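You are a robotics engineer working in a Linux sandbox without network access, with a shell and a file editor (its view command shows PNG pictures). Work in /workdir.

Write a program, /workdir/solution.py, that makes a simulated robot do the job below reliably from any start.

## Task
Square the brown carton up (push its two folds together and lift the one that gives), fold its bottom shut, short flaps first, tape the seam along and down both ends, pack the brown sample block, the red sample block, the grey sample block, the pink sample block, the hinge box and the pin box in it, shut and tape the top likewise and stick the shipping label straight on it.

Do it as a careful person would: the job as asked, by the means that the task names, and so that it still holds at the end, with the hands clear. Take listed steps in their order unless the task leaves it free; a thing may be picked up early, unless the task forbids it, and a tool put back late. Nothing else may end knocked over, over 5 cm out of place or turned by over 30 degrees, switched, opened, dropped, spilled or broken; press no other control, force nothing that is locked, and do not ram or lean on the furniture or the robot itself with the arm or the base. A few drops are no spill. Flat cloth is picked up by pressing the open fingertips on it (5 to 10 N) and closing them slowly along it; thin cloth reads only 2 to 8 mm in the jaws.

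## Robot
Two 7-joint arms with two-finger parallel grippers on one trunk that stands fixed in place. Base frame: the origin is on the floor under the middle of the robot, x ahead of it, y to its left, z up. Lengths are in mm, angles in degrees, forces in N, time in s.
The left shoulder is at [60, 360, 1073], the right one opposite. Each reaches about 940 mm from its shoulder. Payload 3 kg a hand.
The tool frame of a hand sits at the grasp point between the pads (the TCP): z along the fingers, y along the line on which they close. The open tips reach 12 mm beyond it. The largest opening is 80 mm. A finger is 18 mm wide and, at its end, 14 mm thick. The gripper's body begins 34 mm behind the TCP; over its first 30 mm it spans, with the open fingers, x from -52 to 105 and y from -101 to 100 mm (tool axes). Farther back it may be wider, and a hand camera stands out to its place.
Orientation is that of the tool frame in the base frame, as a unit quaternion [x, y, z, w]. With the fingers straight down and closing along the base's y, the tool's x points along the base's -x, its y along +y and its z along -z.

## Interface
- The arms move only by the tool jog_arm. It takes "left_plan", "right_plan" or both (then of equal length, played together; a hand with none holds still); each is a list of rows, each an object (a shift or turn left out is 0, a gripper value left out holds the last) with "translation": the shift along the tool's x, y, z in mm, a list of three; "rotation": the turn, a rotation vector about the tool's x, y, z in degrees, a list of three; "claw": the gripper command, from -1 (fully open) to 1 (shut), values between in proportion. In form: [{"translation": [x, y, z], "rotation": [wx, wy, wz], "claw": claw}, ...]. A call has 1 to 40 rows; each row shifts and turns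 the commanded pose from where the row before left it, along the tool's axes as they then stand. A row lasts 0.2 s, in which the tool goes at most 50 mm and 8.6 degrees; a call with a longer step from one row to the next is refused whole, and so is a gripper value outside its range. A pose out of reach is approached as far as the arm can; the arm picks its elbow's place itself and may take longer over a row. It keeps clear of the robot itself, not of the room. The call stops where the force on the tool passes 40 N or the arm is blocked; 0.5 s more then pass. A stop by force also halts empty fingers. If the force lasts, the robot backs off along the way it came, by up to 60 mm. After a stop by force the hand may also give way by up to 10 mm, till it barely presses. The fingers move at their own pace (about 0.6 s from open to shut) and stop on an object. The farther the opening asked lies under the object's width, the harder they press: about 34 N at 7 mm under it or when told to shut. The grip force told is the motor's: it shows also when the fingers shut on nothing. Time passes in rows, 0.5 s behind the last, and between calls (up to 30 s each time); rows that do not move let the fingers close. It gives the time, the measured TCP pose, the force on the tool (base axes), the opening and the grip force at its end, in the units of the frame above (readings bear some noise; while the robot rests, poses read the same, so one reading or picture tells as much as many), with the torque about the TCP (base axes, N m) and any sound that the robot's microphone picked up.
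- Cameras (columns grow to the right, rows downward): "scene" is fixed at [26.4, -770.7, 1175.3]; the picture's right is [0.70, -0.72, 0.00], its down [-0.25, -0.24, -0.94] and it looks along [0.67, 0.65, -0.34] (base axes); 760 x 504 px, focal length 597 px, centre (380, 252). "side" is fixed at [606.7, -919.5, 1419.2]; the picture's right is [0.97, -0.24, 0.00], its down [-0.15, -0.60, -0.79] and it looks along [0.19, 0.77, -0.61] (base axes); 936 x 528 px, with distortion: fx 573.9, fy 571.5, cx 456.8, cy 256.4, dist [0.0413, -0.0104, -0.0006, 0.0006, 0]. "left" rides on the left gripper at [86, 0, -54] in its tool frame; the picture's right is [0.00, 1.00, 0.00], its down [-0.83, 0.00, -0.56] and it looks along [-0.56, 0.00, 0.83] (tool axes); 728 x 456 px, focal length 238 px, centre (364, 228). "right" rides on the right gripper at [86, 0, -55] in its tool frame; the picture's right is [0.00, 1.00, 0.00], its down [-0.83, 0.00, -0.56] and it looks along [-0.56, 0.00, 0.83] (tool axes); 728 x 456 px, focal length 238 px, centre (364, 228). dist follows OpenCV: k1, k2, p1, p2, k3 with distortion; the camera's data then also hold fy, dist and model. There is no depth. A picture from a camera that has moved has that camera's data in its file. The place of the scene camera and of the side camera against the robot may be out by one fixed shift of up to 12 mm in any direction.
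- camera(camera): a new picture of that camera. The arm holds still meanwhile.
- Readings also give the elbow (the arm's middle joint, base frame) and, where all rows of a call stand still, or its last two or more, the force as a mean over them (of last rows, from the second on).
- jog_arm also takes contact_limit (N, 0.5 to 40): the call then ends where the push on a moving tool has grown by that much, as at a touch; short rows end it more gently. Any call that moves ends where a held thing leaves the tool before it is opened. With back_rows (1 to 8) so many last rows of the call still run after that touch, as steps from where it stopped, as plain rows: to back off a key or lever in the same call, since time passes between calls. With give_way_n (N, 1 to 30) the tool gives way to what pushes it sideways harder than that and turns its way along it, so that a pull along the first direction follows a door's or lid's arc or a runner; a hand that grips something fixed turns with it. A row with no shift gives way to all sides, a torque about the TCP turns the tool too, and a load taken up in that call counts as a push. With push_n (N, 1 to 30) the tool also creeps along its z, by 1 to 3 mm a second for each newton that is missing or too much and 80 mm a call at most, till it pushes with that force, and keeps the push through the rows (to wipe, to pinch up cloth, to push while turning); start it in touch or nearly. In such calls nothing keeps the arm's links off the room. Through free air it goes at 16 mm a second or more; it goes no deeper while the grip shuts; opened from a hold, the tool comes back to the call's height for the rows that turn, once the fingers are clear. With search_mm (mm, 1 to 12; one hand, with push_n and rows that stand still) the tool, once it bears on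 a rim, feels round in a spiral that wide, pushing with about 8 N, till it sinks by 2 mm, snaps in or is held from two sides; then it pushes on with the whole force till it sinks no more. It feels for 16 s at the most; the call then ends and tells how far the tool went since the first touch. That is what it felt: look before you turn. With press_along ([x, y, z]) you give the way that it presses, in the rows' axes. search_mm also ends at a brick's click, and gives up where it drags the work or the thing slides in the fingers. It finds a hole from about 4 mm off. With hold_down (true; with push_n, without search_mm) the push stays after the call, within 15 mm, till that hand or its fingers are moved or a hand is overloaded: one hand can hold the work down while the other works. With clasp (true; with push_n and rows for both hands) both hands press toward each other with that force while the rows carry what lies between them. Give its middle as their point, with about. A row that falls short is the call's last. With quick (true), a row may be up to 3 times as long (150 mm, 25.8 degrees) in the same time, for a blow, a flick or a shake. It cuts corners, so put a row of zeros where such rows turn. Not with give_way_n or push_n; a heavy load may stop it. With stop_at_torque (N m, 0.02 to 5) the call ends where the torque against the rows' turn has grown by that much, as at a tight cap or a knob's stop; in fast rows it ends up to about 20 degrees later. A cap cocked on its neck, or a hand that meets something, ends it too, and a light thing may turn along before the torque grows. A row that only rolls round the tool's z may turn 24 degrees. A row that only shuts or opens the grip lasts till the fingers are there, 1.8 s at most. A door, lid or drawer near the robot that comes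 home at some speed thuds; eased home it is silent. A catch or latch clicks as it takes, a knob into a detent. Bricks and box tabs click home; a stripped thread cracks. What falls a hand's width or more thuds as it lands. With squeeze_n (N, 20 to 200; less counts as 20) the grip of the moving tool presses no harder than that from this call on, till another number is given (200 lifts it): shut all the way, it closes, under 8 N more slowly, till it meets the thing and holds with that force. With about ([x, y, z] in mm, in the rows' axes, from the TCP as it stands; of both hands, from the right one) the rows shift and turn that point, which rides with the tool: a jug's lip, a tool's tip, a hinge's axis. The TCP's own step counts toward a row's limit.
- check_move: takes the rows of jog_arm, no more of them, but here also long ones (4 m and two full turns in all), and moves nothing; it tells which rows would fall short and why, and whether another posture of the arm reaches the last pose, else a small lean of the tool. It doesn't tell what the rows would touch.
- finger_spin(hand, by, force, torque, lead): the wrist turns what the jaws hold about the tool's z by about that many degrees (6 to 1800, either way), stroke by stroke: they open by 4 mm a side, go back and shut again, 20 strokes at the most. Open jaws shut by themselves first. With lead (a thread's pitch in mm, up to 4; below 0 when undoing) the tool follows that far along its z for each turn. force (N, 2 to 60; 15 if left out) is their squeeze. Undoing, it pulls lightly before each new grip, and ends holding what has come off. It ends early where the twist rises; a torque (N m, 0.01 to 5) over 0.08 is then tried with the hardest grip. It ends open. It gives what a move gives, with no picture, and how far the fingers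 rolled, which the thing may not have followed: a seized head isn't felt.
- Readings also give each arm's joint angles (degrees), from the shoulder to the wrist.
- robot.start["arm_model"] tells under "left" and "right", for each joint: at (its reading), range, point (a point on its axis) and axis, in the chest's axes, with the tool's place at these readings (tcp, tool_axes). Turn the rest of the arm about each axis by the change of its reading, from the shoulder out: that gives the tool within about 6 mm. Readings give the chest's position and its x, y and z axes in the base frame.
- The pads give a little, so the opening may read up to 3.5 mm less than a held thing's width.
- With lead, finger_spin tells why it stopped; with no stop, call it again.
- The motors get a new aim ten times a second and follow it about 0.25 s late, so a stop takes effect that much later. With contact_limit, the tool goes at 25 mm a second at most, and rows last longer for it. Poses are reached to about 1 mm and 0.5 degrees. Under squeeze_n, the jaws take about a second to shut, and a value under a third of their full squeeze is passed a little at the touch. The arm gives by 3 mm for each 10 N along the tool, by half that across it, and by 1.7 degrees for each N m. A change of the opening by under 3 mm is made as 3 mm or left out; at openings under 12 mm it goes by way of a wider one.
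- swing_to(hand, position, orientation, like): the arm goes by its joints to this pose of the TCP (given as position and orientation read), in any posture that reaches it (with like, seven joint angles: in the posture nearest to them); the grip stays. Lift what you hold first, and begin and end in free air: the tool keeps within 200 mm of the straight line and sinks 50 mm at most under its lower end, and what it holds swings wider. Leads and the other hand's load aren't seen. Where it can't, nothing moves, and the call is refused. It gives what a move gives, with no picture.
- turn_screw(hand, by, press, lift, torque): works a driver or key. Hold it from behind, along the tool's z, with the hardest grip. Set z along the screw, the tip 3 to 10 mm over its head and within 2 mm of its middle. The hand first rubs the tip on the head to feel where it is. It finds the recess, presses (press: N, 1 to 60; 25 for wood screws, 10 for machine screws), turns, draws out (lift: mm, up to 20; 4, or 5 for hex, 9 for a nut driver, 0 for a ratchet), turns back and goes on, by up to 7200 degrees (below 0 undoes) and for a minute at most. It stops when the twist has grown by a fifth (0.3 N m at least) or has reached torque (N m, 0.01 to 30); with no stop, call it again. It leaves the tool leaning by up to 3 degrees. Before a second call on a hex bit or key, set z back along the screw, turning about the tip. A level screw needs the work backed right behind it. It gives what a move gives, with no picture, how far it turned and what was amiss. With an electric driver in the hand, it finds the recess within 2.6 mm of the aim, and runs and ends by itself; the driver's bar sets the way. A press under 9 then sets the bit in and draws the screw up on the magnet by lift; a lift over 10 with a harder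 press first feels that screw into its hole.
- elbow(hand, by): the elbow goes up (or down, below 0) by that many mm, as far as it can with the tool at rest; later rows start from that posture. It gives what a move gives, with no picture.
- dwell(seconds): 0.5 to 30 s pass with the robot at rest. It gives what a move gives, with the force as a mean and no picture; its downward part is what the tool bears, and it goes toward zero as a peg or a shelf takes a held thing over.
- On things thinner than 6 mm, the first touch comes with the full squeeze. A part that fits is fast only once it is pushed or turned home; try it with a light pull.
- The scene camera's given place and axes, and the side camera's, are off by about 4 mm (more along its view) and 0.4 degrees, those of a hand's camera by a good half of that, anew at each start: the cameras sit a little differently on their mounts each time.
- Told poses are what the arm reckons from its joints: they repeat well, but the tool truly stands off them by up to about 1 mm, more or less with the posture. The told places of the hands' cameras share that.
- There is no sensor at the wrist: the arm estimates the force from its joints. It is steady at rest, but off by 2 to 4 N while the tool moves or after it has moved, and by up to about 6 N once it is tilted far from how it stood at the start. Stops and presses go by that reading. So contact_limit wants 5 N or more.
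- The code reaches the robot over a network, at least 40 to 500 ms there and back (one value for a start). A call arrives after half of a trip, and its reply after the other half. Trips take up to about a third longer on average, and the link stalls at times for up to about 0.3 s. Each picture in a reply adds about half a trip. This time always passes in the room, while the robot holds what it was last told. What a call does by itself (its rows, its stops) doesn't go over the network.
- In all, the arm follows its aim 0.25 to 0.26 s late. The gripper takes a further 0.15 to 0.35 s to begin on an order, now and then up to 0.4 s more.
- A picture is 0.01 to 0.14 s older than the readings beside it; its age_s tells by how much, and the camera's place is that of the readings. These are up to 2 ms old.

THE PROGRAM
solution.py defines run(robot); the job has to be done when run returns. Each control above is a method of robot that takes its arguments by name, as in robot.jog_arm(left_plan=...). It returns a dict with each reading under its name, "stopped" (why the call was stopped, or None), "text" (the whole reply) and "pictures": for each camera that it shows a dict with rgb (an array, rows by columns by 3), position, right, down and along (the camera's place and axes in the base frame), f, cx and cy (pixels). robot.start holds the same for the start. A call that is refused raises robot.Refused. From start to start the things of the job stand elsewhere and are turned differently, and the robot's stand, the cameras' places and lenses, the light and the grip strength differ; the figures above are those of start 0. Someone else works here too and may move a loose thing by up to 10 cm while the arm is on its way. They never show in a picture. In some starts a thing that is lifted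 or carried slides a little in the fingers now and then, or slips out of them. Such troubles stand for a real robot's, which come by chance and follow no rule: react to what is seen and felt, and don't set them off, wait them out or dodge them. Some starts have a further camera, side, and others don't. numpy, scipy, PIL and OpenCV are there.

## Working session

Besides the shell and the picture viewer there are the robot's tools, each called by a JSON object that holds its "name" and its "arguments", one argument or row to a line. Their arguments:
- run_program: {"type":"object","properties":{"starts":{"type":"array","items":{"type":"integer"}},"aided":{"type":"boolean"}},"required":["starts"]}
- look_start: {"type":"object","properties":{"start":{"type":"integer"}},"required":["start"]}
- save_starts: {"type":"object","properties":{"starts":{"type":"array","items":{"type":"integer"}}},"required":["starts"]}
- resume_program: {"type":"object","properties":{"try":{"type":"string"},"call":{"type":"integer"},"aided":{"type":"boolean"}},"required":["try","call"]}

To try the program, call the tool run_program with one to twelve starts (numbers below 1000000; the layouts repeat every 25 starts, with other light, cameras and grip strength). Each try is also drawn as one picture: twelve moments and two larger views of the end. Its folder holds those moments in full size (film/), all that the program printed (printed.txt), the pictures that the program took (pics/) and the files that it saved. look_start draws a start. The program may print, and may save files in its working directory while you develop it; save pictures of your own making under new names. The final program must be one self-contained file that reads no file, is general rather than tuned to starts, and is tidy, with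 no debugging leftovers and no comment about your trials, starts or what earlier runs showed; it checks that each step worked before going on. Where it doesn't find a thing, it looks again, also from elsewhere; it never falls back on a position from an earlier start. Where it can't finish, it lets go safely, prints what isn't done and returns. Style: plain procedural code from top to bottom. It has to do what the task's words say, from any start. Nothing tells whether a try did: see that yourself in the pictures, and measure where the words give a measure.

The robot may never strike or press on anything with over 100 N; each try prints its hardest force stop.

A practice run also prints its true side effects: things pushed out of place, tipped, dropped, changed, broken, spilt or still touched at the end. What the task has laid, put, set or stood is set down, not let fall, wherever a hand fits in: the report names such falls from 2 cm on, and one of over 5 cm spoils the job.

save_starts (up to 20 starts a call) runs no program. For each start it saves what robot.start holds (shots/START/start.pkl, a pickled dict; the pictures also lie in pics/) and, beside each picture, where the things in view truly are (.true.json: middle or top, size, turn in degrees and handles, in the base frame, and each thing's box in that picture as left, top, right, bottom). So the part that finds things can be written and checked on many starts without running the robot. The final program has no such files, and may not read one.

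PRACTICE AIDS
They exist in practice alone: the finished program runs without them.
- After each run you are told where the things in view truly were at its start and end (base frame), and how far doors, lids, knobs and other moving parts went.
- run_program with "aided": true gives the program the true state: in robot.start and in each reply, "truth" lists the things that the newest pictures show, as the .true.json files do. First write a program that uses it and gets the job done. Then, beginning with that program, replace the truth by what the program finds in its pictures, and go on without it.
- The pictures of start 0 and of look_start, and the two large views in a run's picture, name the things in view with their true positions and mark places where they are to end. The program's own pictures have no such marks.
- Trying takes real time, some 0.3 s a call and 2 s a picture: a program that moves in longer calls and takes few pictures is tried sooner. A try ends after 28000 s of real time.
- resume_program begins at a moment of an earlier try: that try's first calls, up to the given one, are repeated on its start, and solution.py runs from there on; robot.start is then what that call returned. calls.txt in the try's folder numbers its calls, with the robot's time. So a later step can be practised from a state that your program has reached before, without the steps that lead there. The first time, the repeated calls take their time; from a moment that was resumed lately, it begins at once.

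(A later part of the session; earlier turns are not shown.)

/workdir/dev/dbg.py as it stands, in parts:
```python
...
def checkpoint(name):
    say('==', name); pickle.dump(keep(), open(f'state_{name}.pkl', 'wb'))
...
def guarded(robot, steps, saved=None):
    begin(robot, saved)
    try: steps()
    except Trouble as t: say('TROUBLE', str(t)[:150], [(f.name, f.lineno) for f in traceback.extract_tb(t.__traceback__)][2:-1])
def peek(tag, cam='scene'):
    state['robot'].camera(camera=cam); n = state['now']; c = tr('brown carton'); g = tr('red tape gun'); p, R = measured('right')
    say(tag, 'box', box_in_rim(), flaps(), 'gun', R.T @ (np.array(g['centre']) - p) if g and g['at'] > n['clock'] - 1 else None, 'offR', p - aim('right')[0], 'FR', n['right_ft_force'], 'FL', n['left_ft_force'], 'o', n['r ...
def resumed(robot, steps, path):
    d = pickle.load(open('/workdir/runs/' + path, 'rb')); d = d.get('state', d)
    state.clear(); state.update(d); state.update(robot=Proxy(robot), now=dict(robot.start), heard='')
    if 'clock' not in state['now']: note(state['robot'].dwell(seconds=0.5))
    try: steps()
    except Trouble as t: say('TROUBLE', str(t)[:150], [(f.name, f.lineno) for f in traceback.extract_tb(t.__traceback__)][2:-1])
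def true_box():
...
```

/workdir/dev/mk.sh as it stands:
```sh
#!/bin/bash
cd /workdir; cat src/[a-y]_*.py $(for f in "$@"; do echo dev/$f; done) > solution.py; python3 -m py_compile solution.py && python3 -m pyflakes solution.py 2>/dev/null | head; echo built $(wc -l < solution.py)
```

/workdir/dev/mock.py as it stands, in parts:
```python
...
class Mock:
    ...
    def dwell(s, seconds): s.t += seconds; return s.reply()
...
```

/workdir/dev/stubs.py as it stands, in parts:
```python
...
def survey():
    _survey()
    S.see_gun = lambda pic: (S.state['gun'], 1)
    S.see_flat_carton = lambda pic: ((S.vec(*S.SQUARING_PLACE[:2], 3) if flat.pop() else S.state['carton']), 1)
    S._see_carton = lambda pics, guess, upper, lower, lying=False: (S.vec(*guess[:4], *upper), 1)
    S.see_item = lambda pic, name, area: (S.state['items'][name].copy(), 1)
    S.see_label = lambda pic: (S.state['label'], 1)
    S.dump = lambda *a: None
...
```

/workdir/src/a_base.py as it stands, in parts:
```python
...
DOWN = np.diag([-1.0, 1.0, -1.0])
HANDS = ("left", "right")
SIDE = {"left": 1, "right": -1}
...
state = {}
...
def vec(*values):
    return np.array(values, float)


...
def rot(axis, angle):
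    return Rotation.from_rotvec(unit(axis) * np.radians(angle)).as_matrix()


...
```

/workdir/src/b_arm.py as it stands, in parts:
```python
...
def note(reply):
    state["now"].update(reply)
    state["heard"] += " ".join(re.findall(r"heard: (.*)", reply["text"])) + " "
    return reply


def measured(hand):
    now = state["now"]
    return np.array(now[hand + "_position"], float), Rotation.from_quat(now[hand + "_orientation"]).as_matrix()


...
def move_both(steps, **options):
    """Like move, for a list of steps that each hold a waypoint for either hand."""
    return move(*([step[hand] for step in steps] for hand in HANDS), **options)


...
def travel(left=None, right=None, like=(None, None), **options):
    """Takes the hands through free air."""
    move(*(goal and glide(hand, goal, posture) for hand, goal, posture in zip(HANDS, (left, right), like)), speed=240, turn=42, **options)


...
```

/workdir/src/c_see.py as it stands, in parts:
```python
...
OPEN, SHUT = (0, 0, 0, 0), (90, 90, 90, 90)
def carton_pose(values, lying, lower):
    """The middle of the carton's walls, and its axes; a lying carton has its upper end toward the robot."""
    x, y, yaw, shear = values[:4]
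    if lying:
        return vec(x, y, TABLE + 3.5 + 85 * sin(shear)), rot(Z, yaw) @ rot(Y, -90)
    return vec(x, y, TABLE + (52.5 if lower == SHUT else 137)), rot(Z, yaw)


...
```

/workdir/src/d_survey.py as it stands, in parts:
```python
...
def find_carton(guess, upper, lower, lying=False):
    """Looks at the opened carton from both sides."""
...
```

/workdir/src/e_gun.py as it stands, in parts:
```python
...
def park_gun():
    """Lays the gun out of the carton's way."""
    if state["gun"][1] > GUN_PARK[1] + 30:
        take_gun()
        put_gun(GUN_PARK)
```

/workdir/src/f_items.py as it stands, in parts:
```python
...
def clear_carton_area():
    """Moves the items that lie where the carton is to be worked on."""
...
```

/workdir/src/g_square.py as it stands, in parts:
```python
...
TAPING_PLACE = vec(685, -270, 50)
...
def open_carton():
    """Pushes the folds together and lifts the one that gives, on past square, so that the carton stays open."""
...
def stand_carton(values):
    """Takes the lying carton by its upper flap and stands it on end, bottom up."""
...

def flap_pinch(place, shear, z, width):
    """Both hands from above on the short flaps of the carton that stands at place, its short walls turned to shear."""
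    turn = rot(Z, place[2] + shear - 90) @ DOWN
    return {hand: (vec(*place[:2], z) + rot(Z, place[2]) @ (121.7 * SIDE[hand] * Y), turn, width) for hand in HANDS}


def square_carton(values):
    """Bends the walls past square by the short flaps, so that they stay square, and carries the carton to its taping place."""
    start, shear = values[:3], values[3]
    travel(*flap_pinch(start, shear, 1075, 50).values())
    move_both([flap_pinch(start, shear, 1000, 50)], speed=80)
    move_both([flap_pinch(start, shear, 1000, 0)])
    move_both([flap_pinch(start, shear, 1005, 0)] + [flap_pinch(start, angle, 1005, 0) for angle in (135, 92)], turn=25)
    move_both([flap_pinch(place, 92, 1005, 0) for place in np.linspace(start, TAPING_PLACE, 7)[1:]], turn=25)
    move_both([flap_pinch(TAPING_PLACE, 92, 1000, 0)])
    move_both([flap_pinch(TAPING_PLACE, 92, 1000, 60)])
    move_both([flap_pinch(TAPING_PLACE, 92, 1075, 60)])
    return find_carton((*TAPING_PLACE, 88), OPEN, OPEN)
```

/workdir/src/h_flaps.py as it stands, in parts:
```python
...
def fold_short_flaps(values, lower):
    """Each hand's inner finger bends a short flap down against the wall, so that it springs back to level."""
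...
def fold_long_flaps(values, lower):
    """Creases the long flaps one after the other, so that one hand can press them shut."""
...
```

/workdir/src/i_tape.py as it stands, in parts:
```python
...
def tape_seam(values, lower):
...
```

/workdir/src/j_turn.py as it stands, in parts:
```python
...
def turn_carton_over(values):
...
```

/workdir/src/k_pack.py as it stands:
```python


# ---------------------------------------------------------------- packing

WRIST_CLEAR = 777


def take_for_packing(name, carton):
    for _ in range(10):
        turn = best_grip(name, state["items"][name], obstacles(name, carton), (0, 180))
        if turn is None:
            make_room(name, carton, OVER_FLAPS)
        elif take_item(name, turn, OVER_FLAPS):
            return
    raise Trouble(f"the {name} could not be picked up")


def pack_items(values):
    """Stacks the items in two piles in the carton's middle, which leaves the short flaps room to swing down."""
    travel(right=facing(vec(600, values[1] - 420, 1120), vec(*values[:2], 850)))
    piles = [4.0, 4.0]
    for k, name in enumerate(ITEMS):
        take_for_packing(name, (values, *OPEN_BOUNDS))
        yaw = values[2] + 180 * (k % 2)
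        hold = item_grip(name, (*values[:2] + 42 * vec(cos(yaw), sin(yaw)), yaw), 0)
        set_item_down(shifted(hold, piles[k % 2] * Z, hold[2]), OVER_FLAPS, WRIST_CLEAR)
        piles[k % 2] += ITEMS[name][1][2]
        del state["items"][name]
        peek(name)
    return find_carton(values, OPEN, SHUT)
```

```bash
cd /workdir && python3 - <<'E'
p='/workdir/src/g_square.py'; s=open(p).read()
i=s.index("def flap_pinch")
s=s[:i]+'''def flap_pinch(place, shear, z, width):
    """Both hands from above on the short flaps of the carton that stands at place, its short walls turned to shear."""
    turn = rot(Z, place[2] + shear - 90) @ DOWN
    return {hand: (vec(*place[:2], z) + rot(Z, place[2]) @ (121.7 * SIDE[hand] * Y), turn, width) for hand in HANDS}


def carry_by_flaps(values, lower, bends=()):
    """Takes the carton by its short flaps, bends its walls to the angles bends, and carries it to its taping place."""
    start, shears = values[:3], (values[3], *bends)
    z = carton_pose(values, False, lower)[0][2] + 123
    travel(*flap_pinch(start, shears[0], z + 75, 50).values())
    move_both([flap_pinch(start, shears[0], z, 50)], speed=80)
    move_both([flap_pinch(start, shears[0], z, 0)], squeeze_n=200)
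    move_both([flap_pinch(start, shear, z + 5, 0) for shear in shears], turn=25)
    move_both([flap_pinch(place, shears[-1], z + 5, 0) for place in np.linspace(start, TAPING_PLACE, 7)[1:]], speed=100, turn=20)
    move_both([flap_pinch(TAPING_PLACE, shears[-1], z, 0)])
    move_both([flap_pinch(TAPING_PLACE, shears[-1], z, 60)])
    move_both([flap_pinch(TAPING_PLACE, shears[-1], z + 75, 60)])
    return find_carton((*TAPING_PLACE, 90), OPEN, lower)
'''
open(p,'w').write(s)
p='/workdir/src/j_turn.py'; s=open(p).read()
s=''.join(l for l in s.splitlines(True) if 'peek(' not in l); open(p,'w').write(s)
p='/workdir/src/k_pack.py'; s=open(p).read()
s=''.join(l for l in s.splitlines(True) if 'peek(' not in l); open(p,'w').write(s)
E
cat > dev/r2.py <<'E'

def steps():
    survey(); clear_carton_area(); park_gun()
    v = carry_by_flaps(stand_carton(open_carton()), OPEN, (135, 94)); state['v'] = v; checkpoint('squared')
    v = fold_short_flaps(v, OPEN); state['v'] = v; checkpoint('short')
    v = fold_long_flaps(v, OPEN); state['v'] = v; checkpoint('long')
    v = tape_seam(v, OPEN); state['v'] = v; checkpoint('taped')
    v = turn_carton_over(v); state['v'] = v; checkpoint('over')
    v = pack_items(v); state['v'] = v; checkpoint('packed')
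    v = carry_by_flaps(v, SHUT); state['v'] = v; checkpoint('carried')
    v = fold_short_flaps(v, SHUT); state['v'] = v; checkpoint('short2')
    v = fold_long_flaps(v, SHUT); state['v'] = v; checkpoint('long2')
    v = tape_seam(v, SHUT); state['v'] = v; checkpoint('taped2')
def run(robot): guarded(robot, steps)
E
cat > dev/x1.py <<'E'

def steps():
    v = state['v']
    v = carry_by_flaps(v, SHUT); state['v'] = v; checkpoint('carried')
    v = fold_short_flaps(v, SHUT); state['v'] = v; checkpoint('short2')
    v = fold_long_flaps(v, SHUT); state['v'] = v; checkpoint('long2')
    v = tape_seam(v, SHUT); state['v'] = v; checkpoint('taped2')
def run(robot): resumed(robot, steps, '056_start5/state_packed.pkl')
E
bash dev/mk.sh dbg.py r2.py && python3 dev/mock.py 13 2>&1 | tail -22; bash dev/mk.sh dbg.py x1.py
```

```text
built 1313
   WARN ('put_gun', 643) right limit [   2.   97. -112.  -66.  105.   72.  -12.] at [ 672. -787.  948.]
[125 274s] carton [ 685. -270.   50.   90.   90.   90.   90.   90.] q1.00  
[125 274s] == taped
   WARN ('tumble', 1189) left limit [  34.   98.  -87. -109.  -50.  180.   14.] at [640. -73. 936.]
   WARN ('tumble', 1190) left limit [  33.   99.  -86. -107.  -54.  179.   18.] at [640. -77. 921.]
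   WARN ('tumble', 1192) left limit [  29.   98.  -82. -101.  -64.  173.   28.] at [640. -94. 876.]
   WARN ('find_carton', 601) right limit [  41.   96. -116. -108.  108.   22.  -18.] at [ 582. -400. 1042.]
   WARN ('find_carton', 601) right jump [  44.   97. -118. -109.  100.   30.  -54.] -> [  55.   68. -102. -109.   77.   58.  -58.] at [ 585. -406. 1042.]
[151 333s] carton [ 608. -175.    0.   90.    0.    0.    0.    0.] q1.00  
[151 333s] == over
[275 518s] carton [ 608. -175.    0.   90.    0.    0.    0.    0.] q1.00  
[275 518s] == packed
   WARN ('carry_by_flaps', 979) right limit [  59.   98. -112. -111.   83.   52.  -42.] at [ 578. -388.  991.]
[286 540s] carton [ 685. -270.   50.   90.    0.    0.    0.    0.] q1.00  
[286 540s] == carried
[293 561s] carton [ 685. -270.   50.   90.    0.    0.   90.   90.] q1.00  
[293 561s] == short2
[300 578s] carton [ 685. -270.   50.   90.   42.   42.   90.   90.] q1.00  
[300 578s] == long2
[307 589s] carton [ 685. -270.   50.   90.   90.   90.   90.   90.] q1.00  
[344 685s] carton [ 685. -270.   50.   90.   90.   90.   90.   90.] q1.00  
[344 685s] == taped2
built 1307
```

{"name": "resume_program", "arguments": {
  "try": "056_start5",
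  "call": 322,
  "aided": true
}}

```text
start 5: the program ran to its end; ended at 597 s after 5 calls; force stops 1, the hardest at 47 N; side effects: sp carton front top is still touched; picture: runs/057_start5/film.png
truly, at the start (base frame, mm): brown carton middle [737.0, -156.0, 742.0], turned -99.0 degrees; sample block middle [624.0, 94.0, 751.0], turned -86.0 degrees; brown carton inside top [693.0, -149.0, 828.0], turned -99.0 degrees; sample block middle [572.0, 218.0, 751.0], turned 78.0 degrees; sample block middle [877.0, 221.0, 751.0], turned -134.0 degrees; sample block middle [748.0, 270.0, 751.0], turned 76.0 degrees; hinge box middle [737.0, 92.0, 756.0], turned 106.0 degrees; pin box middle [665.0, 251.0, 756.0], turned -68.0 degrees; shipping label middle [907.0, 81.0, 815.0], turned -111.0 degrees; brown carton back bottom flap middle [618.0, -310.0, 752.0], turned to 0.0 degrees (shut 90.0, open 0.0); brown carton front bottom flap middle [644.0, -142.0, 742.0], turned to 0.0 degrees (shut 90.0, open 0.0); brown carton left bottom flap middle [653.0, -108.0, 749.0], turned to 0.0 degrees (shut 90.0, open 0.0); brown carton back wall middle [711.0, -324.0, 752.0], turned to 178.0 degrees (shut 90.0, open 0.0); brown carton right bottom flap middle [617.0, -345.0, 745.0], turned to -0.0 degrees (shut 90.0, open 0.0); brown carton left wall middle [742.0, -121.0, 749.0], turned to 2.0 degrees (shut 90.0, open 0.0); brown carton right wall middle [706.0, -359.0, 745.0], turned to 2.0 degrees (shut 90.0, open 0.0)
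truly, at the end (base frame, mm): brown carton middle [759.0, -377.0, 792.0], turned -117.0 degrees; sample block middle [717.0, -359.0, 755.0], turned -27.0 degrees; brown carton inside top [682.0, -338.0, 748.0], turned -117.0 degrees; sample block middle [643.0, -320.0, 755.0], turned 153.0 degrees; sample block middle [718.0, -359.0, 777.0], turned 153.0 degrees; sample block middle [641.0, -319.0, 777.0], turned -27.0 degrees; hinge box middle [717.0, -358.0, 804.0], turned 153.0 degrees; pin box middle [665.0, 268.0, 756.0], turned -62.0 degrees; shipping label middle [907.0, 81.0, 815.0], turned -111.0 degrees; brown carton front top flap middle [762.0, -379.0, 886.0], turned to -4.9 degrees (shut 90.0, open 0.0); brown carton left top flap middle [735.0, -233.0, 882.0], turned to 1.4 degrees (shut 90.0, open 0.0); brown carton back top flap middle [602.0, -304.0, 886.0], turned to 0.6 degrees (shut 90.0, open 0.0); brown carton left wall middle [736.0, -232.0, 792.0], turned to 87.8 degrees (shut 90.0, open 0.0); brown carton right top flap middle [625.0, -449.0, 882.0], turned to 0.5 degrees (shut 90.0, open 0.0); brown carton front bottom flap middle [721.0, -358.0, 742.0], turned to 90.2 degrees (shut 90.0, open 0.0); brown carton left bottom flap middle [717.0, -271.0, 746.0], turned to 90.0 degrees (shut 90.0, open 0.0)
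truly, parts that move: brown carton back bottom flap turns from 90 (shut) to 0 (open) degrees: 0 at the start, 0 to 0 on the way, 0 at the end; brown carton front bottom flap turns from 90 (shut) to 0 (open) degrees: 0 at the start, 0 to 90.2 on the way, 90.2 at the end; brown carton left bottom flap turns from 90 (shut) to 0 (open) degrees: 0 at the start, 0 to 90 on the way, 90 at the end; brown carton back wall turns from 90 (shut) to 0 (open) degrees: 178 at the start, 92.2 to 178 on the way, 92.2 at the end; brown carton right bottom flap turns from 90 (shut) to 0 (open) degrees: -0 at the start, -0 to 90 on the way, 90 at the end; brown carton left wall turns from 90 (shut) to 0 (open) degrees: 2 at the start, 2 to 87.8 on the way, 87.8 at the end; brown carton right wall turns from 90 (shut) to 0 (open) degrees: 2 at the start, 2 to 87.8 on the way, 87.8 at the end; brown carton right top flap turns from 90 (shut) to 0 (open) degrees: 0.5 at the start, 0.5 to 0.5 on the way, 0.5 at the end
[5 597s] TROUBLE left hand out of reach, approached as far as the arm can: row 16 (row 16: the arm would meet the other arm; short by 6.0 mm and 2.0 degrees) [('carry_by_flaps', 983), ('move_both', 215)]
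```

```bash
cd /workdir && cat runs/057_start5/trace.txt | cut -c1-330; ls runs/057_start5/film; grep -n -i "stop\|block" runs/057_start5/calls.txt | head; diff <(cut -c1-60 runs/056_start5/calls.txt) <(cut -c1-60 runs/057_start5/calls.txt) | head -10
```

```text
1 589.2 carry_by_flaps [607, -54, 1060] F[-2.7, -0.9, -2.1] T[0.07, -0.28, 0.1] o50.2 q[10, 28, 34, 86, -15, 69, 48] | [608, -297, 990] F[0.2, 0.0, 0.5] T[0.08, -0.02, 0.05] o50.1 q[-29, 7, 36, 124, -6, 50, 8]  
2 590.9 carry_by_flaps [608, -57, 985] F[-5.1, -0.7, 0.2] T[0.15, -0.55, 0.09] o50.2 q[11, 32, 31, 91, -17, 60, 50] | [608, -297, 915] F[0.8, 1.1, 0.6] T[-0.01, 0.07, 0.09] o50.1 q[-29, 16, 36, 126, -15, 41, 14]  
3 592.5 carry_by_flaps [608, -57, 986] F[-5.2, -0.7, 0.1] T[0.13, -0.52, 0.06] o0.0 q[11, 32, 32, 91, -17, 60, 50] | [608, -297, 915] F[0.9, 1.3, 0.4] T[-0.04, 0.1, 0.1] o0.0 q[-29, 16, 36, 126, -15, 41, 14]  
4 593.3 carry_by_flaps [608, -57, 990] F[-4.4, -1.6, -0.6] T[0.15, -0.43, 0.0] o0.0 q[11, 32, 32, 91, -17, 61, 50] | [607, -297, 920] F[-0.4, 0.7, 0.6] T[-0.13, 0.06, 0.07] o0.0 q[-30, 16, 36, 126, -14, 42, 14]  
5 597.1 carry_by_flaps [592, -170, 994] F[-1.1, -2.2, 0.8] T[0.21, -0.03, 0.08] o0.0 q[30, 43, 23, 70, -16, 69, 97] | [762, -346, 921] F[-2.2, 1.5, 2.7] T[-0.42, 0.15, 0.11] o0.0 q[-26, 42, 35, 88, -26, 58, -31]  left hand out of reach, approached as far as the arm can: row 16 (row 16: the arm would meet the other arm; short by 
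00_352s.png
01_372s.png
02_392s.png
03_419s.png
04_441s.png
05_464s.png
06_464s.png
07_490s.png
08_517s.png
09_545s.png
10_574s.png
11_597s.png
200,322c200,327
< 200 383.6 s jog_arm
< 201 385.0 s jog_arm
< 202 386.1 s dwell
< 203 386.3 s camera
< 204 388.4 s jog_arm
< 205 390.1 s jog_arm
< 206 391.9 s jog_arm
< 207 392.9 s jog_arm
< 208 394.8 s jog_arm
```

View /workdir/runs/057_start5/film.png

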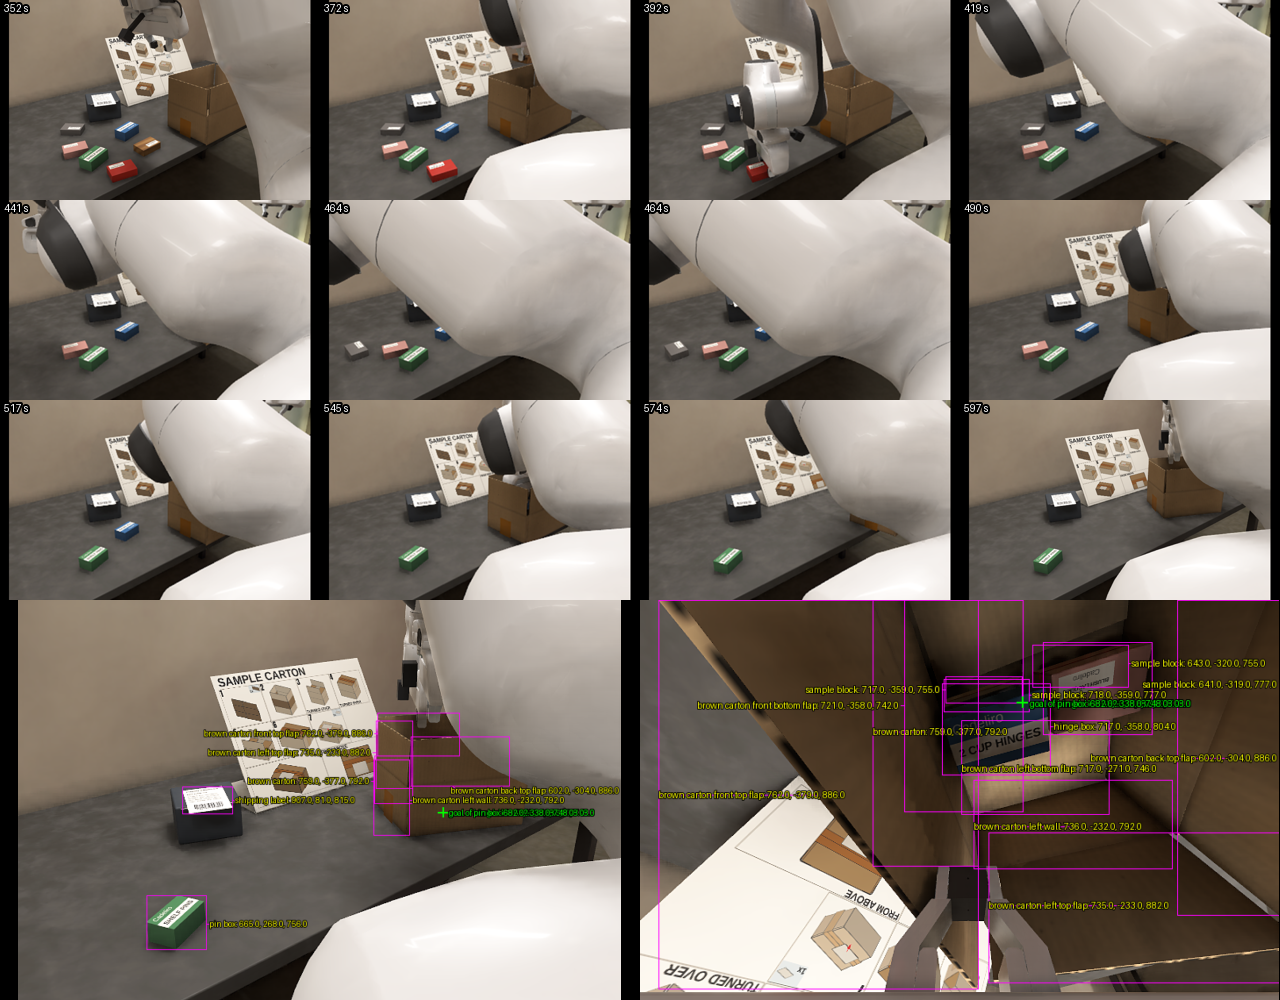

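```bash
cd /workdir
python3 - <<'E'
p='/workdir/dev/dbg.py'; s=open(p).read()
s=s.replace("    if 'clock' not in state['now']: note(state['robot'].dwell(seconds=0.5))\n","    if 'clock' not in state['now']: note(state['robot'].dwell(seconds=0.5))\n    state.update({(h, 'aim'): measured(h) for h in HANDS})\n")
open(p,'w').write(s)
E
bash dev/mk.sh dbg.py r2.py
```

```text
built 1314
```

{"name": "run_program", "arguments": {
  "starts": [5,13,7],
  "aided": true
}}

```text
start 5: the program ran to its end; ended at 22 s after 17 calls; force stops 1, the hardest at 40 N; side effects: sp gun is still touched; picture: runs/058_start5/film.png
truly, at the start (base frame, mm): brown carton middle [737.0, -156.0, 742.0], turned -99.0 degrees; sample block middle [624.0, 94.0, 751.0], turned -86.0 degrees; brown carton inside top [693.0, -149.0, 828.0], turned -99.0 degrees; sample block middle [572.0, 218.0, 751.0], turned 78.0 degrees; sample block middle [877.0, 221.0, 751.0], turned -134.0 degrees; sample block middle [748.0, 270.0, 751.0], turned 76.0 degrees; hinge box middle [737.0, 92.0, 756.0], turned 106.0 degrees; pin box middle [665.0, 251.0, 756.0], turned -68.0 degrees; shipping label middle [907.0, 81.0, 815.0], turned -111.0 degrees; brown carton back bottom flap middle [618.0, -310.0, 752.0], turned to 0.0 degrees (shut 90.0, open 0.0); brown carton front bottom flap middle [644.0, -142.0, 742.0], turned to 0.0 degrees (shut 90.0, open 0.0); brown carton left bottom flap middle [653.0, -108.0, 749.0], turned to 0.0 degrees (shut 90.0, open 0.0); brown carton back wall middle [711.0, -324.0, 752.0], turned to 178.0 degrees (shut 90.0, open 0.0); brown carton right bottom flap middle [617.0, -345.0, 745.0], turned to -0.0 degrees (shut 90.0, open 0.0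); brown carton left wall middle [742.0, -121.0, 749.0], turned to 2.0 degrees (shut 90.0, open 0.0); brown carton right wall middle [706.0, -359.0, 745.0], turned to 2.0 degrees (shut 90.0, open 0.0)
truly, at the end (base frame, mm): brown carton middle [737.0, -156.0, 742.0], turned -99.0 degrees; sample block middle [624.0, 94.0, 751.0], turned -86.0 degrees; brown carton inside top [693.0, -149.0, 828.0], turned -99.0 degrees; sample block middle [572.0, 218.0, 751.0], turned 78.0 degrees; sample block middle [877.0, 221.0, 751.0], turned -134.0 degrees; sample block middle [748.0, 270.0, 751.0], turned 76.0 degrees; hinge box middle [737.0, 92.0, 756.0], turned 106.0 degrees; pin box middle [665.0, 251.0, 756.0], turned -68.0 degrees; shipping label middle [907.0, 81.0, 815.0], turned -111.0 degrees; red tape gun middle [723.0, -745.0, 769.0], turned 0.0 degrees; brown carton left bottom flap middle [653.0, -108.0, 749.0], turned to 0.0 degrees (shut 90.0, open 0.0); brown carton left wall middle [742.0, -121.0, 749.0], turned to 2.0 degrees (shut 90.0, open 0.0); brown carton front bottom flap middle [644.0, -142.0, 742.0], turned to 0.0 degrees (shut 90.0, open 0.0); label feeder middle [931.0, 72.0, 777.0], turned -111.0 degrees; brown carton left top flap middle [831.0, -135.0, 749.0], turned to 0.0 degrees (shut 90.0, open 0.0); brown carton front top flap middle [830.0, -170.0, 742.0], turned to 0.0 degrees (shut 90.0, open 0.0)
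truly, parts that move: brown carton back bottom flap turns from 90 (shut) to 0 (open) degrees: 0 at the start, 0 to 0 on the way, 0 at the end; brown carton front bottom flap turns from 90 (shut) to 0 (open) degrees: 0 at the start, 0 to 0 on the way, 0 at the end; brown carton left bottom flap turns from 90 (shut) to 0 (open) degrees: 0 at the start, 0 to 0 on the way, 0 at the end; brown carton back wall turns from 90 (shut) to 0 (open) degrees: 178 at the start, 178 to 178 on the way, 178 at the end; brown carton right bottom flap turns from 90 (shut) to 0 (open) degrees: -0 at the start, -0 to -0 on the way, -0 at the end; brown carton left wall turns from 90 (shut) to 0 (open) degrees: 2 at the start, 2 to 2 on the way, 2 at the end; brown carton right wall turns from 90 (shut) to 0 (open) degrees: 2 at the start, 2 to 2 on the way, 2 at the end; brown carton right top flap turns from 90 (shut) to 0 (open) degrees: -0 at the start, -0 to -0 on the way, -0 at the end
[17 22s] TROUBLE stopped in row 4 (right hand): the force on the tool passed its limit at 40 N (the readings are from after the stop); the commanded pose is now the me [('park_gun', 654), ('put_gun', 644)]

start 13: the program ran to its end; ended at 274 s after 116 calls; force stops 0; side effects: sp carton back bottom is still touched; sp gun is still touched; picture: runs/058_start13/film.png
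truly, at the start (base frame, mm): brown carton middle [740.0, -123.0, 742.0], turned -90.0 degrees; sample block middle [619.0, 150.0, 751.0], turned -170.0 degrees; brown carton inside top [695.0, -123.0, 828.0], turned -90.0 degrees; sample block middle [591.0, 262.0, 751.0], turned 110.0 degrees; sample block middle [785.0, 60.0, 751.0], turned 94.0 degrees; sample block middle [670.0, 77.0, 751.0], turned -177.0 degrees; hinge box middle [667.0, 296.0, 756.0], turned 96.0 degrees; pin box middle [731.0, 179.0, 756.0], turned -153.0 degrees; shipping label middle [913.0, 89.0, 815.0], turned -109.0 degrees; brown carton back bottom flap middle [646.0, -293.0, 752.0], turned to 0.0 degrees (shut 90.0, open 0.0); brown carton right bottom flap middle [650.0, -328.0, 745.0], turned to -0.0 degrees (shut 90.0, open 0.0); brown carton back wall middle [740.0, -293.0, 752.0], turned to 178.0 degrees (shut 90.0, open 0.0); brown carton front bottom flap middle [646.0, -123.0, 742.0], turned to 0.0 degrees (shut 90.0, open 0.0); brown carton left bottom flap middle [650.0, -88.0, 749.0], turned to 0.0 degrees (shut 90.0, open 0.0); brown carton right wall middle [740.0, -328.0, 745.0], turned to 2.0 degrees (shut 90.0, open 0.0); brown carton left wall middle [740.0, -88.0, 749.0], turned to 2.0 degrees (shut 90.0, open 0.0)
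truly, at the end (base frame, mm): brown carton middle [676.0, -342.0, 876.0], turned -25.0 degrees; sample block middle [619.0, 150.0, 751.0], turned -170.0 degrees; brown carton inside top [713.0, -264.0, 921.0], turned -25.0 degrees; sample block middle [591.0, 262.0, 751.0], turned 110.0 degrees; sample block middle [785.0, 60.0, 751.0], turned 94.0 degrees; sample block middle [670.0, 77.0, 751.0], turned -177.0 degrees; hinge box middle [667.0, 296.0, 756.0], turned 96.0 degrees; pin box middle [731.0, 179.0, 756.0], turned -153.0 degrees; shipping label middle [913.0, 89.0, 815.0], turned -109.0 degrees; red tape gun middle [490.0, -139.0, 1003.0], turned -35.0 degrees; brown carton left bottom flap middle [644.0, -233.0, 921.0], turned to 92.6 degrees (shut 90.0, open 0.0); brown carton back bottom flap middle [737.0, -227.0, 927.0], turned to 90.3 degrees (shut 90.0, open 0.0); brown carton left wall middle [605.0, -214.0, 876.0], turned to 87.8 degrees (shut 90.0, open 0.0); brown carton back wall middle [755.0, -188.0, 876.0], turned to 92.3 degrees (shut 90.0, open 0.0); brown carton front bottom flap middle [695.0, -303.0, 927.0], turned to 90.3 degrees (shut 90.0, open 0.0); brown carton right bottom flap middle [788.0, -296.0, 921.0], turned to 93.0 degrees (shut 90.0, open 0.0)
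truly, parts that move: brown carton back bottom flap turns from 90 (shut) to 0 (open) degrees: 0 at the start, -2.8 to 90.3 on the way, 90.3 at the end; brown carton right bottom flap turns from 90 (shut) to 0 (open) degrees: -0 at the start, -0.7 to 172 on the way, 93 at the end; brown carton back wall turns from 90 (shut) to 0 (open) degrees: 178 at the start, 84.7 to 178 on the way, 92.3 at the end; brown carton front bottom flap turns from 90 (shut) to 0 (open) degrees: 0 at the start, 0 to 90.3 on the way, 90.3 at the end; brown carton left bottom flap turns from 90 (shut) to 0 (open) degrees: 0 at the start, -0.9 to 172 on the way, 92.6 at the end; brown carton right wall turns from 90 (shut) to 0 (open) degrees: 2 at the start, 2 to 95.3 on the way, 87.7 at the end; brown carton left wall turns from 90 (shut) to 0 (open) degrees: 2 at the start, 2 to 95.3 on the way, 87.8 at the end; brown carton right top flap turns from 90 (shut) to 0 (open) degrees: -0 at the start, -0 to 0.5 on the way, 0.5 at the end
[43 81s] carton [ 673.3 -390.9   -0.    40.5    3.5    1.2   -1.6    0.4] q0.92 err[-0.7 -1.4 -0.2] yaw-90.0 bbf0 btf0 bw140 lbf0 ltf0 lw40 rbf0 rw40
[56 114s] carton [ 638.9 -256.    -0.4   57.5    0.3   -0.2   -3.4    2.1] q0.85 err[0.8 5.2 1. ] yaw-90.0 bbf-0 bw121 fbf1 lbf0 lw59 rbf0 rtf0 rw59
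[67 143s] carton [ 683.4 -270.4   50.8   89.9   -2.4   -0.8   -3.5    2.6] q0.79 err[0.5 2.4 1. ] yaw-38.0 bbf-0 bw91 fbf1 lbf-0 lw89 rbf-0 rw89
[67 143s] == squared
[74 165s] carton [ 679.7 -270.3   51.7   89.9   -0.9   -1.    90.    92.3] q0.85 err[0.9 0.6 1. ] yaw-38.0 bbf-0 bw92 fbf1 lbf93 lw88 rbf93 rw88
[74 165s] == short
[81 183s] carton [ 677.3 -270.5   51.7   88.9   41.7   37.5   93.5   90. ] q0.90 err[1.3 2.5 1. ] yaw-38.0 bbf35 bw92 fbf41 lbf93 lw88 rbf93 rw88
[81 183s] == long
[88 196s] carton [ 677.7 -275.9   53.3   86.   141.7  157.2   87.9   86. ] q0.75 err[1.2 1.2 1. ] yaw-38.0 bbf90 bw92 fbf90 lbf93 ltf-0 lw88 rbf93
[116 274s] TROUBLE the tape did not catch on the second end wall [('tape_seam', 1138)]

start 7: the program ran to its end; ended at 286 s after 134 calls; force stops 0; side effects: none; picture: runs/058_start7/film.png
truly, at the start (base frame, mm): brown carton middle [770.0, -285.0, 742.0], turned -89.0 degrees; sample block middle [680.0, 137.0, 751.0], turned 162.0 degrees; brown carton inside top [725.0, -285.0, 828.0], turned -89.0 degrees; sample block middle [601.0, 50.0, 751.0], turned -92.0 degrees; sample block middle [647.0, -75.0, 751.0], turned -15.0 degrees; sample block middle [681.0, 50.0, 751.0], turned -88.0 degrees; hinge box middle [761.0, -55.0, 756.0], turned -88.0 degrees; pin box middle [773.0, 62.0, 756.0], turned 3.0 degrees; shipping label middle [865.0, -25.0, 815.0], turned -90.0 degrees; brown carton left bottom flap middle [679.0, -251.0, 749.0], turned to 0.0 degrees (shut 90.0, open 0.0); brown carton front bottom flap middle [676.0, -286.0, 742.0], turned to 0.0 degrees (shut 90.0, open 0.0); brown carton back bottom flap middle [679.0, -456.0, 752.0], turned to 0.0 degrees (shut 90.0, open 0.0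); brown carton left wall middle [769.0, -249.0, 749.0], turned to 2.0 degrees (shut 90.0, open 0.0); brown carton right bottom flap middle [684.0, -491.0, 745.0], turned to -0.0 degrees (shut 90.0, open 0.0); brown carton back wall middle [773.0, -454.0, 752.0], turned to 178.0 degrees (shut 90.0, open 0.0); brown carton left top flap middle [859.0, -248.0, 749.0], turned to 0.0 degrees (shut 90.0, open 0.0)
truly, at the end (base frame, mm): brown carton middle [770.0, -285.0, 742.0], turned -89.0 degrees; sample block middle [680.0, 137.0, 751.0], turned 162.0 degrees; brown carton inside top [725.0, -285.0, 828.0], turned -89.0 degrees; sample block middle [601.0, 50.0, 751.0], turned -92.0 degrees; sample block middle [583.0, -64.0, 751.0], turned -14.0 degrees; sample block middle [681.0, 50.0, 751.0], turned -88.0 degrees; hinge box middle [761.0, -55.0, 756.0], turned -88.0 degrees; pin box middle [773.0, 62.0, 756.0], turned 3.0 degrees; shipping label middle [865.0, -25.0, 815.0], turned -90.0 degrees; brown carton front bottom flap middle [676.0, -286.0, 742.0], turned to 0.0 degrees (shut 90.0, open 0.0); brown carton left bottom flap middle [679.0, -251.0, 749.0], turned to 0.0 degrees (shut 90.0, open 0.0); brown carton back bottom flap middle [679.0, -456.0, 752.0], turned to 0.0 degrees (shut 90.0, open 0.0); brown carton left wall middle [769.0, -249.0, 749.0], turned to 2.0 degrees (shut 90.0, open 0.0); brown carton back wall middle [773.0, -454.0, 752.0], turned to 178.0 degrees (shut 90.0, open 0.0); brown carton right bottom flap middle [684.0, -491.0, 745.0], turned to -0.0 degrees (shut 90.0, open 0.0); brown carton right wall middle [773.0, -490.0, 745.0], turned to 2.0 degrees (shut 90.0, open 0.0)
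truly, parts that move: brown carton left bottom flap turns from 90 (shut) to 0 (open) degrees: 0 at the start, 0 to 0 on the way, 0 at the end; brown carton front bottom flap turns from 90 (shut) to 0 (open) degrees: 0 at the start, 0 to 0 on the way, 0 at the end; brown carton back bottom flap turns from 90 (shut) to 0 (open) degrees: 0 at the start, 0 to 0 on the way, 0 at the end; brown carton left wall turns from 90 (shut) to 0 (open) degrees: 2 at the start, 2 to 2 on the way, 2 at the end; brown carton right bottom flap turns from 90 (shut) to 0 (open) degrees: -0 at the start, -0 to -0 on the way, -0 at the end; brown carton back wall turns from 90 (shut) to 0 (open) degrees: 178 at the start, 178 to 178 on the way, 178 at the end; brown carton left top flap turns from 90 (shut) to 0 (open) degrees: 0 at the start, 0 to 0 on the way, 0 at the end; brown carton right wall turns from 90 (shut) to 0 (open) degrees: 2 at the start, 2 to 2 on the way, 2 at the end
[134 285s] TROUBLE the table could not be cleared for the carton []
```

```bash
cd /workdir && sed -n '7,17p' runs/058_start5/trace.txt | cut -c1-200; echo; sed -n '88,116p' runs/058_start13/trace.txt | cut -c1-170; echo; sed -n '10,30p' runs/058_start7/trace.txt | cut -c1-150
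```

```text
14 16.9 take_gun [822, -577, 771] F[-1.7, 1.2, 0.6] T[-0.07, -0.44, -0.03] o22.0 q[-14, 73, -3, 45, 4, 62, -23]  
15 18.4 take_gun [822, -577, 796] F[-0.1, 1.0, -1.7] T[-0.26, 0.03, -0.11] o21.6 q[-14, 70, -3, 48, 3, 63, -23]  
16 20.5 put_gun [692, -760, 800] F[-0.1, 1.4, -2.9] T[-0.39, 0.2, -0.1] o21.6 q[-29, 56, -5, 73, 6, 51, -35]  
17 22.1 put_gun [695, -762, 793] F[-2.5, 1.7, 1.8] T[-0.27, -0.01, 0.27] o21.7 q[-29, 57, -5, 72, 6, 50, -35] stopped in row 4 (right hand): the force on the tool passed its limit at 40 N (the reading

110 265.4 settle   
111 266.9 roll [457, -114, 1045] F[1.1, -1.0, -5.4] T[0.33, 0.16, -0.11] o22.0 q[-34, -34, 60, 166, 152, 76, -16]  
112 267.9 roll [459, -116, 1045] F[0.9, -1.0, -5.9] T[0.36, 0.11, -0.11] o22.0 q[-35, -33, 60, 166, 151, 77, -16]  
113 268.9 roll [460, -117, 1045] F[1.2, -0.5, -5.6] T[0.62, 0.04, -0.17] o22.0 q[-35, -33, 60, 166, 151, 77, -16]  
114 269.8 roll [463, -118, 1046] F[1.5, -0.4, -5.7] T[0.33, 0.14, -0.11] o22.0 q[-36, -33, 61, 165, 150, 77, -16]  
115 270.8 roll [464, -119, 1046] F[-1.9, 1.8, -2.7] T[0.3, 0.14, -0.22] o22.0 q[-36, -33, 61, 165, 150, 77, -16]  heard: rip
116 273.7 roll [461, -118, 996] F[-23.4, 3.3, 19.4] T[-1.24, -2.05, -1.16] o26.4 q[-47, -21, 71, 165, 153, 80, -33]  

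18 21.9 approach_item [632, -72, 854] F[-1.5, -0.7, 0.1] T[0.22, -0.06, -0.18] o79.9 q[17, 48, 26, 84, -24, 53, 35]  
19 23.0 settle   
21 24.7 find_items [631, -72, 989] F[-0.9, 0.4, -0.1] T[0.11, -0.04, 0.05] o79.9 q[16, 38, 29, 81, -18, 66, 32]  
22 26.6 find_items [669, 109, 1031] F[-0.5, -1.8, -0.2] T[0.27, -0.02, -0.05] o79.9 q[0, 28, 27, 87, -9, 75, 28]  
24 29.8 approach_item [631, -71, 880] F[-0.1, 0.1, 0.3] T[0.12, 0.02, 0.01] o79.9 q[18, 45, 25, 85, -22, 55, 34]  
25 30.8 approach_item [631, -72, 853] F[0.6, -0.6, -0.1] T[0.13, 0.14, 0.0] o79.9 q[17, 48, 26, 84, -24, 53, 35]  
26 32.0 settle   
28 33.7 find_items [631, -71, 990] F[0.0, -0.7, 0.4] T[0.11, -0.07, -0.12] o79.9 q[16, 37, 28, 81, -18, 66, 32]  
29 35.5 find_items [670, 110, 1030] F[-0.2, -1.5, 0.3] T[0.27, -0.03, -0.1] o79.9 q[0, 28, 27, 88, -9, 74, 27]  
31 38.8 approach_item [631, -70, 879] F[0.2, -0.4, 0.2] T[0.1, 0.06, 0.0] o79.9 q[18, 45, 25, 85, -22, 54, 34]  
32 39.6 approach_item [631, -71, 853] F[-1.8, -1.3, 0.2] T[0.27, -0.06, 0.13] o79.9 q[18, 47, 24, 85, -22, 52, 34]  
33 40.7 settle   
35 42.4 take_item [633, -72, 791] F[-0.6, -1.5, 0.4] T[0.27, -0.1, 0.05] o61.9 q[19, 54, 24, 82, -26, 49, 34]  
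36 44.2 take_item [633, -72, 763] F[-0.6, -0.5, 2.5] T[0.1, -0.08, 0.02] o61.9 q[20, 57, 22, 81, -26, 47, 34]  
37 47.4 take_item [633, -72, 763] F[-0.8, -0.7, 2.3] T[0.13, -0.1, 0.01] o0.0 q[19, 57, 22, 81, -26, 47, 34]  
38 48.5 take_item [633, -72, 778] F[-0.8, -1.7, -0.3] T[0.23, 0.02, -0.11] o0.0 q[19, 56, 23, 82, -26, 48, 34]  
39 50.3 take_item [633, -72, 765] F[-0.4, 1.3, -0.6] T[-0.22, 0.06, -0.07] o61.4 q[20, 57, 22, 81, -26, 47, 34]  
40 52.2 find_items [634, -72, 990] F[-0.7, -0.1, 0.0] T[0.04, -0.05, -0.05] o61.4 q[17, 38, 27, 80, -18, 67, 29]  
41 54.0 find_items [670, 109, 1031] F[-0.6, -1.6, 1.5] T[0.29, -0.05, -0.1] o79.9 q[1, 28, 26, 87, -9, 75, 28]  
43 56.6 find_items [691, 220, 1030] F[-1.9, -0.8, 1.2] T[0.05, -0.26, -0.11] o79.9 q[-6, 30, 21, 83, -3, 82, 29]  
45 64.4 approach_item [597, -68, 880] F[0.1, -1.5, -0.4] T[0.27, 0.11, -0.11] o79.9 q[-2, 51, 51, 92, -44, 60, -130]  
```

```bash
cd /workdir && cat runs/058_start5/trace.txt | cut -c1-200 | head -12; ls runs/058_start5/pics | tail -5; ls runs/058_start7/pics | head -30; grep -h "take_gun\|put_gun" runs/04[12]*5/trace.txt | cut -c1-150 | head -12; grep "roll\|feel" runs/058_start13/trace.txt | cut -c1-160 | head -14
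```

```text
1 2.2 survey [646, 131, 1060] F[-0.4, -0.1, -2.3] T[-0.02, 0.0, 0.02] o80.0 q[14, 15, 8, 101, -2, 64, 23] | [620, -399, 1100] F[-0.5, 2.2, 0.9] T[-0.29, 0.08, 0.08] o80.0 q[0, 1, -4, 113, 0, 66, -4]  
4 4.4 survey [690, 191, 1030] F[-2.2, 0.2, -1.7] T[-0.05, -0.13, 0.02] o80.0 q[10, 29, 4, 82, 5, 82, 28] | [691, -558, 1050] F[0.1, 2.3, 0.2] T[-0.15, 0.06, 0.18] o80.0 q[-10, 32, -10, 73, 4, 90, -5] 
7 6.8 survey [670, 41, 1030] F[-3.4, -0.1, -1.1] T[0.04, -0.33, -0.02] o80.0 q[19, 33, 11, 76, -4, 79, 15] | [690, -340, 1060] F[0.7, 0.5, -0.7] T[0.03, 0.14, 0.04] o80.0 q[3, 28, -2, 79, 0, 91, -3]  
10 10.9 take_gun [794, -575, 921] F[-0.3, 0.7, 0.0] T[-0.12, -0.08, -0.02] o50.1 q[-14, 50, -4, 65, 4, 65, -24]  
12 12.7 take_gun [821, -577, 806] F[0.3, 0.9, -0.2] T[-0.06, -0.02, 0.03] o50.1 q[-14, 68, -3, 49, 4, 63, -23]  
13 14.8 take_gun [821, -577, 771] F[-0.6, 0.7, 0.5] T[-0.01, -0.09, 0.12] o50.1 q[-14, 73, -3, 45, 4, 62, -23]  
14 16.9 take_gun [822, -577, 771] F[-1.7, 1.2, 0.6] T[-0.07, -0.44, -0.03] o22.0 q[-14, 73, -3, 45, 4, 62, -23]  
15 18.4 take_gun [822, -577, 796] F[-0.1, 1.0, -1.7] T[-0.26, 0.03, -0.11] o21.6 q[-14, 70, -3, 48, 3, 63, -23]  
16 20.5 put_gun [692, -760, 800] F[-0.1, 1.4, -2.9] T[-0.39, 0.2, -0.1] o21.6 q[-29, 56, -5, 73, 6, 51, -35]  
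17 22.1 put_gun [695, -762, 793] F[-2.5, 1.7, 1.8] T[-0.27, -0.01, 0.27] o21.7 q[-29, 57, -5, 72, 6, 50, -35] stopped in row 4 (right hand): the force on the tool passed its limit at 40 N (the reading
009_left.png
010_right.json
010_right.png
012_right.json
012_right.png
000_left.json
000_left.png
000_right.json
000_right.png
000_scene.json
000_scene.png
000_side.json
000_side.png
002_left.json
002_left.png
003_right.json
003_right.png
006_left.json
006_left.png
007_right.json
007_right.png
009_left.json
009_left.png
010_right.json
010_right.png
015_left.json
015_left.png
019_left.json
019_left.png
024_left.json
024_left.png
027_left.json
027_left.png
032_left.json
032_left.png
10 12.9 take_gun [779, -577, 917] F[0.4, 2.2, 1.0] T[-0.23, 0.1, 0.07] o50.1 q[-14, 47, -4, 71, 4, 62, -24]  
12 14.7 take_gun [807, -578, 802] F[0.3, 1.0, -0.3] T[-0.14, 0.02, -0.01] o50.1 q[-14, 64, -4, 58, 4, 59, -24]  
13 16.7 take_gun [807, -578, 767] F[-0.9, 0.3, 1.4] T[0.03, -0.12, -0.02] o50.1 q[-14, 68, -4, 55, 4, 57, -24]  
14 18.4 take_gun [807, -578, 767] F[-1.3, 1.2, 4.1] T[-0.04, 0.11, 0.03] o22.0 q[-14, 68, -4, 55, 4, 57, -24]  
15 20.0 take_gun [807, -578, 792] F[0.0, 0.0, -3.6] T[-0.05, 0.34, -0.17] o22.0 q[-14, 65, -4, 58, 4, 58, -24]  
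16 22.0 put_gun [678, -759, 796] F[-1.3, 0.5, -3.0] T[0.01, 0.11, 0.18] o22.0 q[-29, 54, -6, 77, 6, 49, -36]  
17 23.4 put_gun [678, -759, 767] F[0.5, 1.8, -0.3] T[-0.04, 0.43, 0.14] o22.0 q[-29, 57, -5, 76, 6, 47, -36]  
18 24.6 put_gun [679, -759, 767] F[1.0, 2.4, 0.6] T[-0.23, 0.08, 0.02] o50.1 q[-29, 57, -5, 76, 6, 47, -36]  
19 25.9 put_gun [678, -759, 886] F[-0.6, 1.3, -0.6] T[-0.24, 0.03, -0.06] o50.1 q[-28, 45, -6, 78, 5, 57, -36]  
10 11.5 take_gun [780, -576, 917] F[0.6, 2.4, 0.6] T[-0.44, 0.1, 0.12] o50.1 q[-14, 46, -4, 72, 4, 62, -24]  
12 13.3 take_gun [808, -576, 802] F[0.4, 1.5, 0.4] T[-0.24, 0.0, -0.08] o50.1 q[-14, 64, -4, 58, 4, 58, -24]  
13 15.4 take_gun [807, -577, 767] F[-0.5, 0.4, 0.7] T[0.02, 0.08, 0.06] o50.1 q[-14, 68, -4, 55, 4, 57, -24]  
97 224.7 roll [898, -444, 988] F[2.4, -0.3, -4.6] T[-0.02, -0.18, 0.05] o22.0 q[-34, 64, 30, 61, 76, 61, 96]  
98 227.5 feel_with_roller [881, -432, 988] F[2.4, -3.1, -5.9] T[0.14, -0.44, -0.16] o23.3 q[-36, 59, 32, 70, 79, 60, 91] stopped in row 9 (right hand): the forc
99 228.5 feel_with_roller [602, -212, 944] F[-1.3, 1.3, 7.2] T[0.09, 0.12, 0.12] o26.4 q[40, 39, 7, 91, -21, 20, 24]  
100 231.4 roll [880, -430, 1048] F[5.0, -3.5, -5.9] T[-0.25, -0.62, -0.15] o23.8 q[-36, 53, 32, 72, 79, 60, 96]  heard: rip, rip
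101 237.2 roll [790, -363, 1124] F[0.5, -1.2, -5.5] T[0.43, -0.06, -0.1] o22.0 q[-46, 29, 40, 101, 91, 57, 54]  
102 239.1 feel_with_roller [791, -362, 1114] F[0.5, -0.9, -2.4] T[0.4, 0.05, -0.12] o22.0 q[-46, 30, 40, 101, 92, 58, 53] stopped in row 6 (right hand): the for
103 240.1 feel_with_roller [602, -212, 944] F[-0.8, 0.3, 6.0] T[0.09, 0.13, 0.04] o26.9 q[40, 39, 6, 91, -21, 20, 24]  
104 243.6 roll [707, -301, 1114] F[3.5, -1.4, 7.3] T[0.1, 0.31, 0.17] o22.0 q[-50, 14, 45, 121, 104, 61, 45]  heard: rip, rip
105 249.1 roll_tape [661, -182, 954] F[2.6, -1.4, -0.1] T[0.02, 0.28, -0.29] o0.0 q[2, 68, 59, 68, -16, 50, -94]  
107 251.9 roll_tape [661, -182, 944] F[-0.8, 0.2, 17.4] T[0.0, 0.38, -0.18] o0.0 q[2, 68, 59, 68, -16, 50, -95]  
108 256.0 roll [597, -220, 1111] F[1.6, -1.1, -6.6] T[0.3, -0.06, 0.06] o22.0 q[-47, -11, 47, 143, 122, 71, 43]  heard: rip, rip
109 264.1 roll [448, -110, 1044] F[0.7, -0.6, -5.5] T[0.52, 0.17, -0.16] o22.0 q[-32, -35, 60, 167, 153, 76, -15]  
111 266.9 roll [457, -114, 1045] F[1.1, -1.0, -5.4] T[0.33, 0.16, -0.11] o22.0 q[-34, -34, 60, 166, 152, 76, -16]  
112 267.9 roll [459, -116, 1045] F[0.9, -1.0, -5.9] T[0.36, 0.11, -0.11] o22.0 q[-35, -33, 60, 166, 151, 77, -16]  
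```

```bash
cd /workdir && python3 - <<'E'
import cv2, numpy as np
a=cv2.imread('runs/058_start5/film.png'); print(a.shape)
b=cv2.imread('runs/058_start13/film.png')
cv2.imwrite('tmp/m.png', np.vstack([a[400:], b[600:]]))
E
```

```text
(1000, 1280, 3)
```

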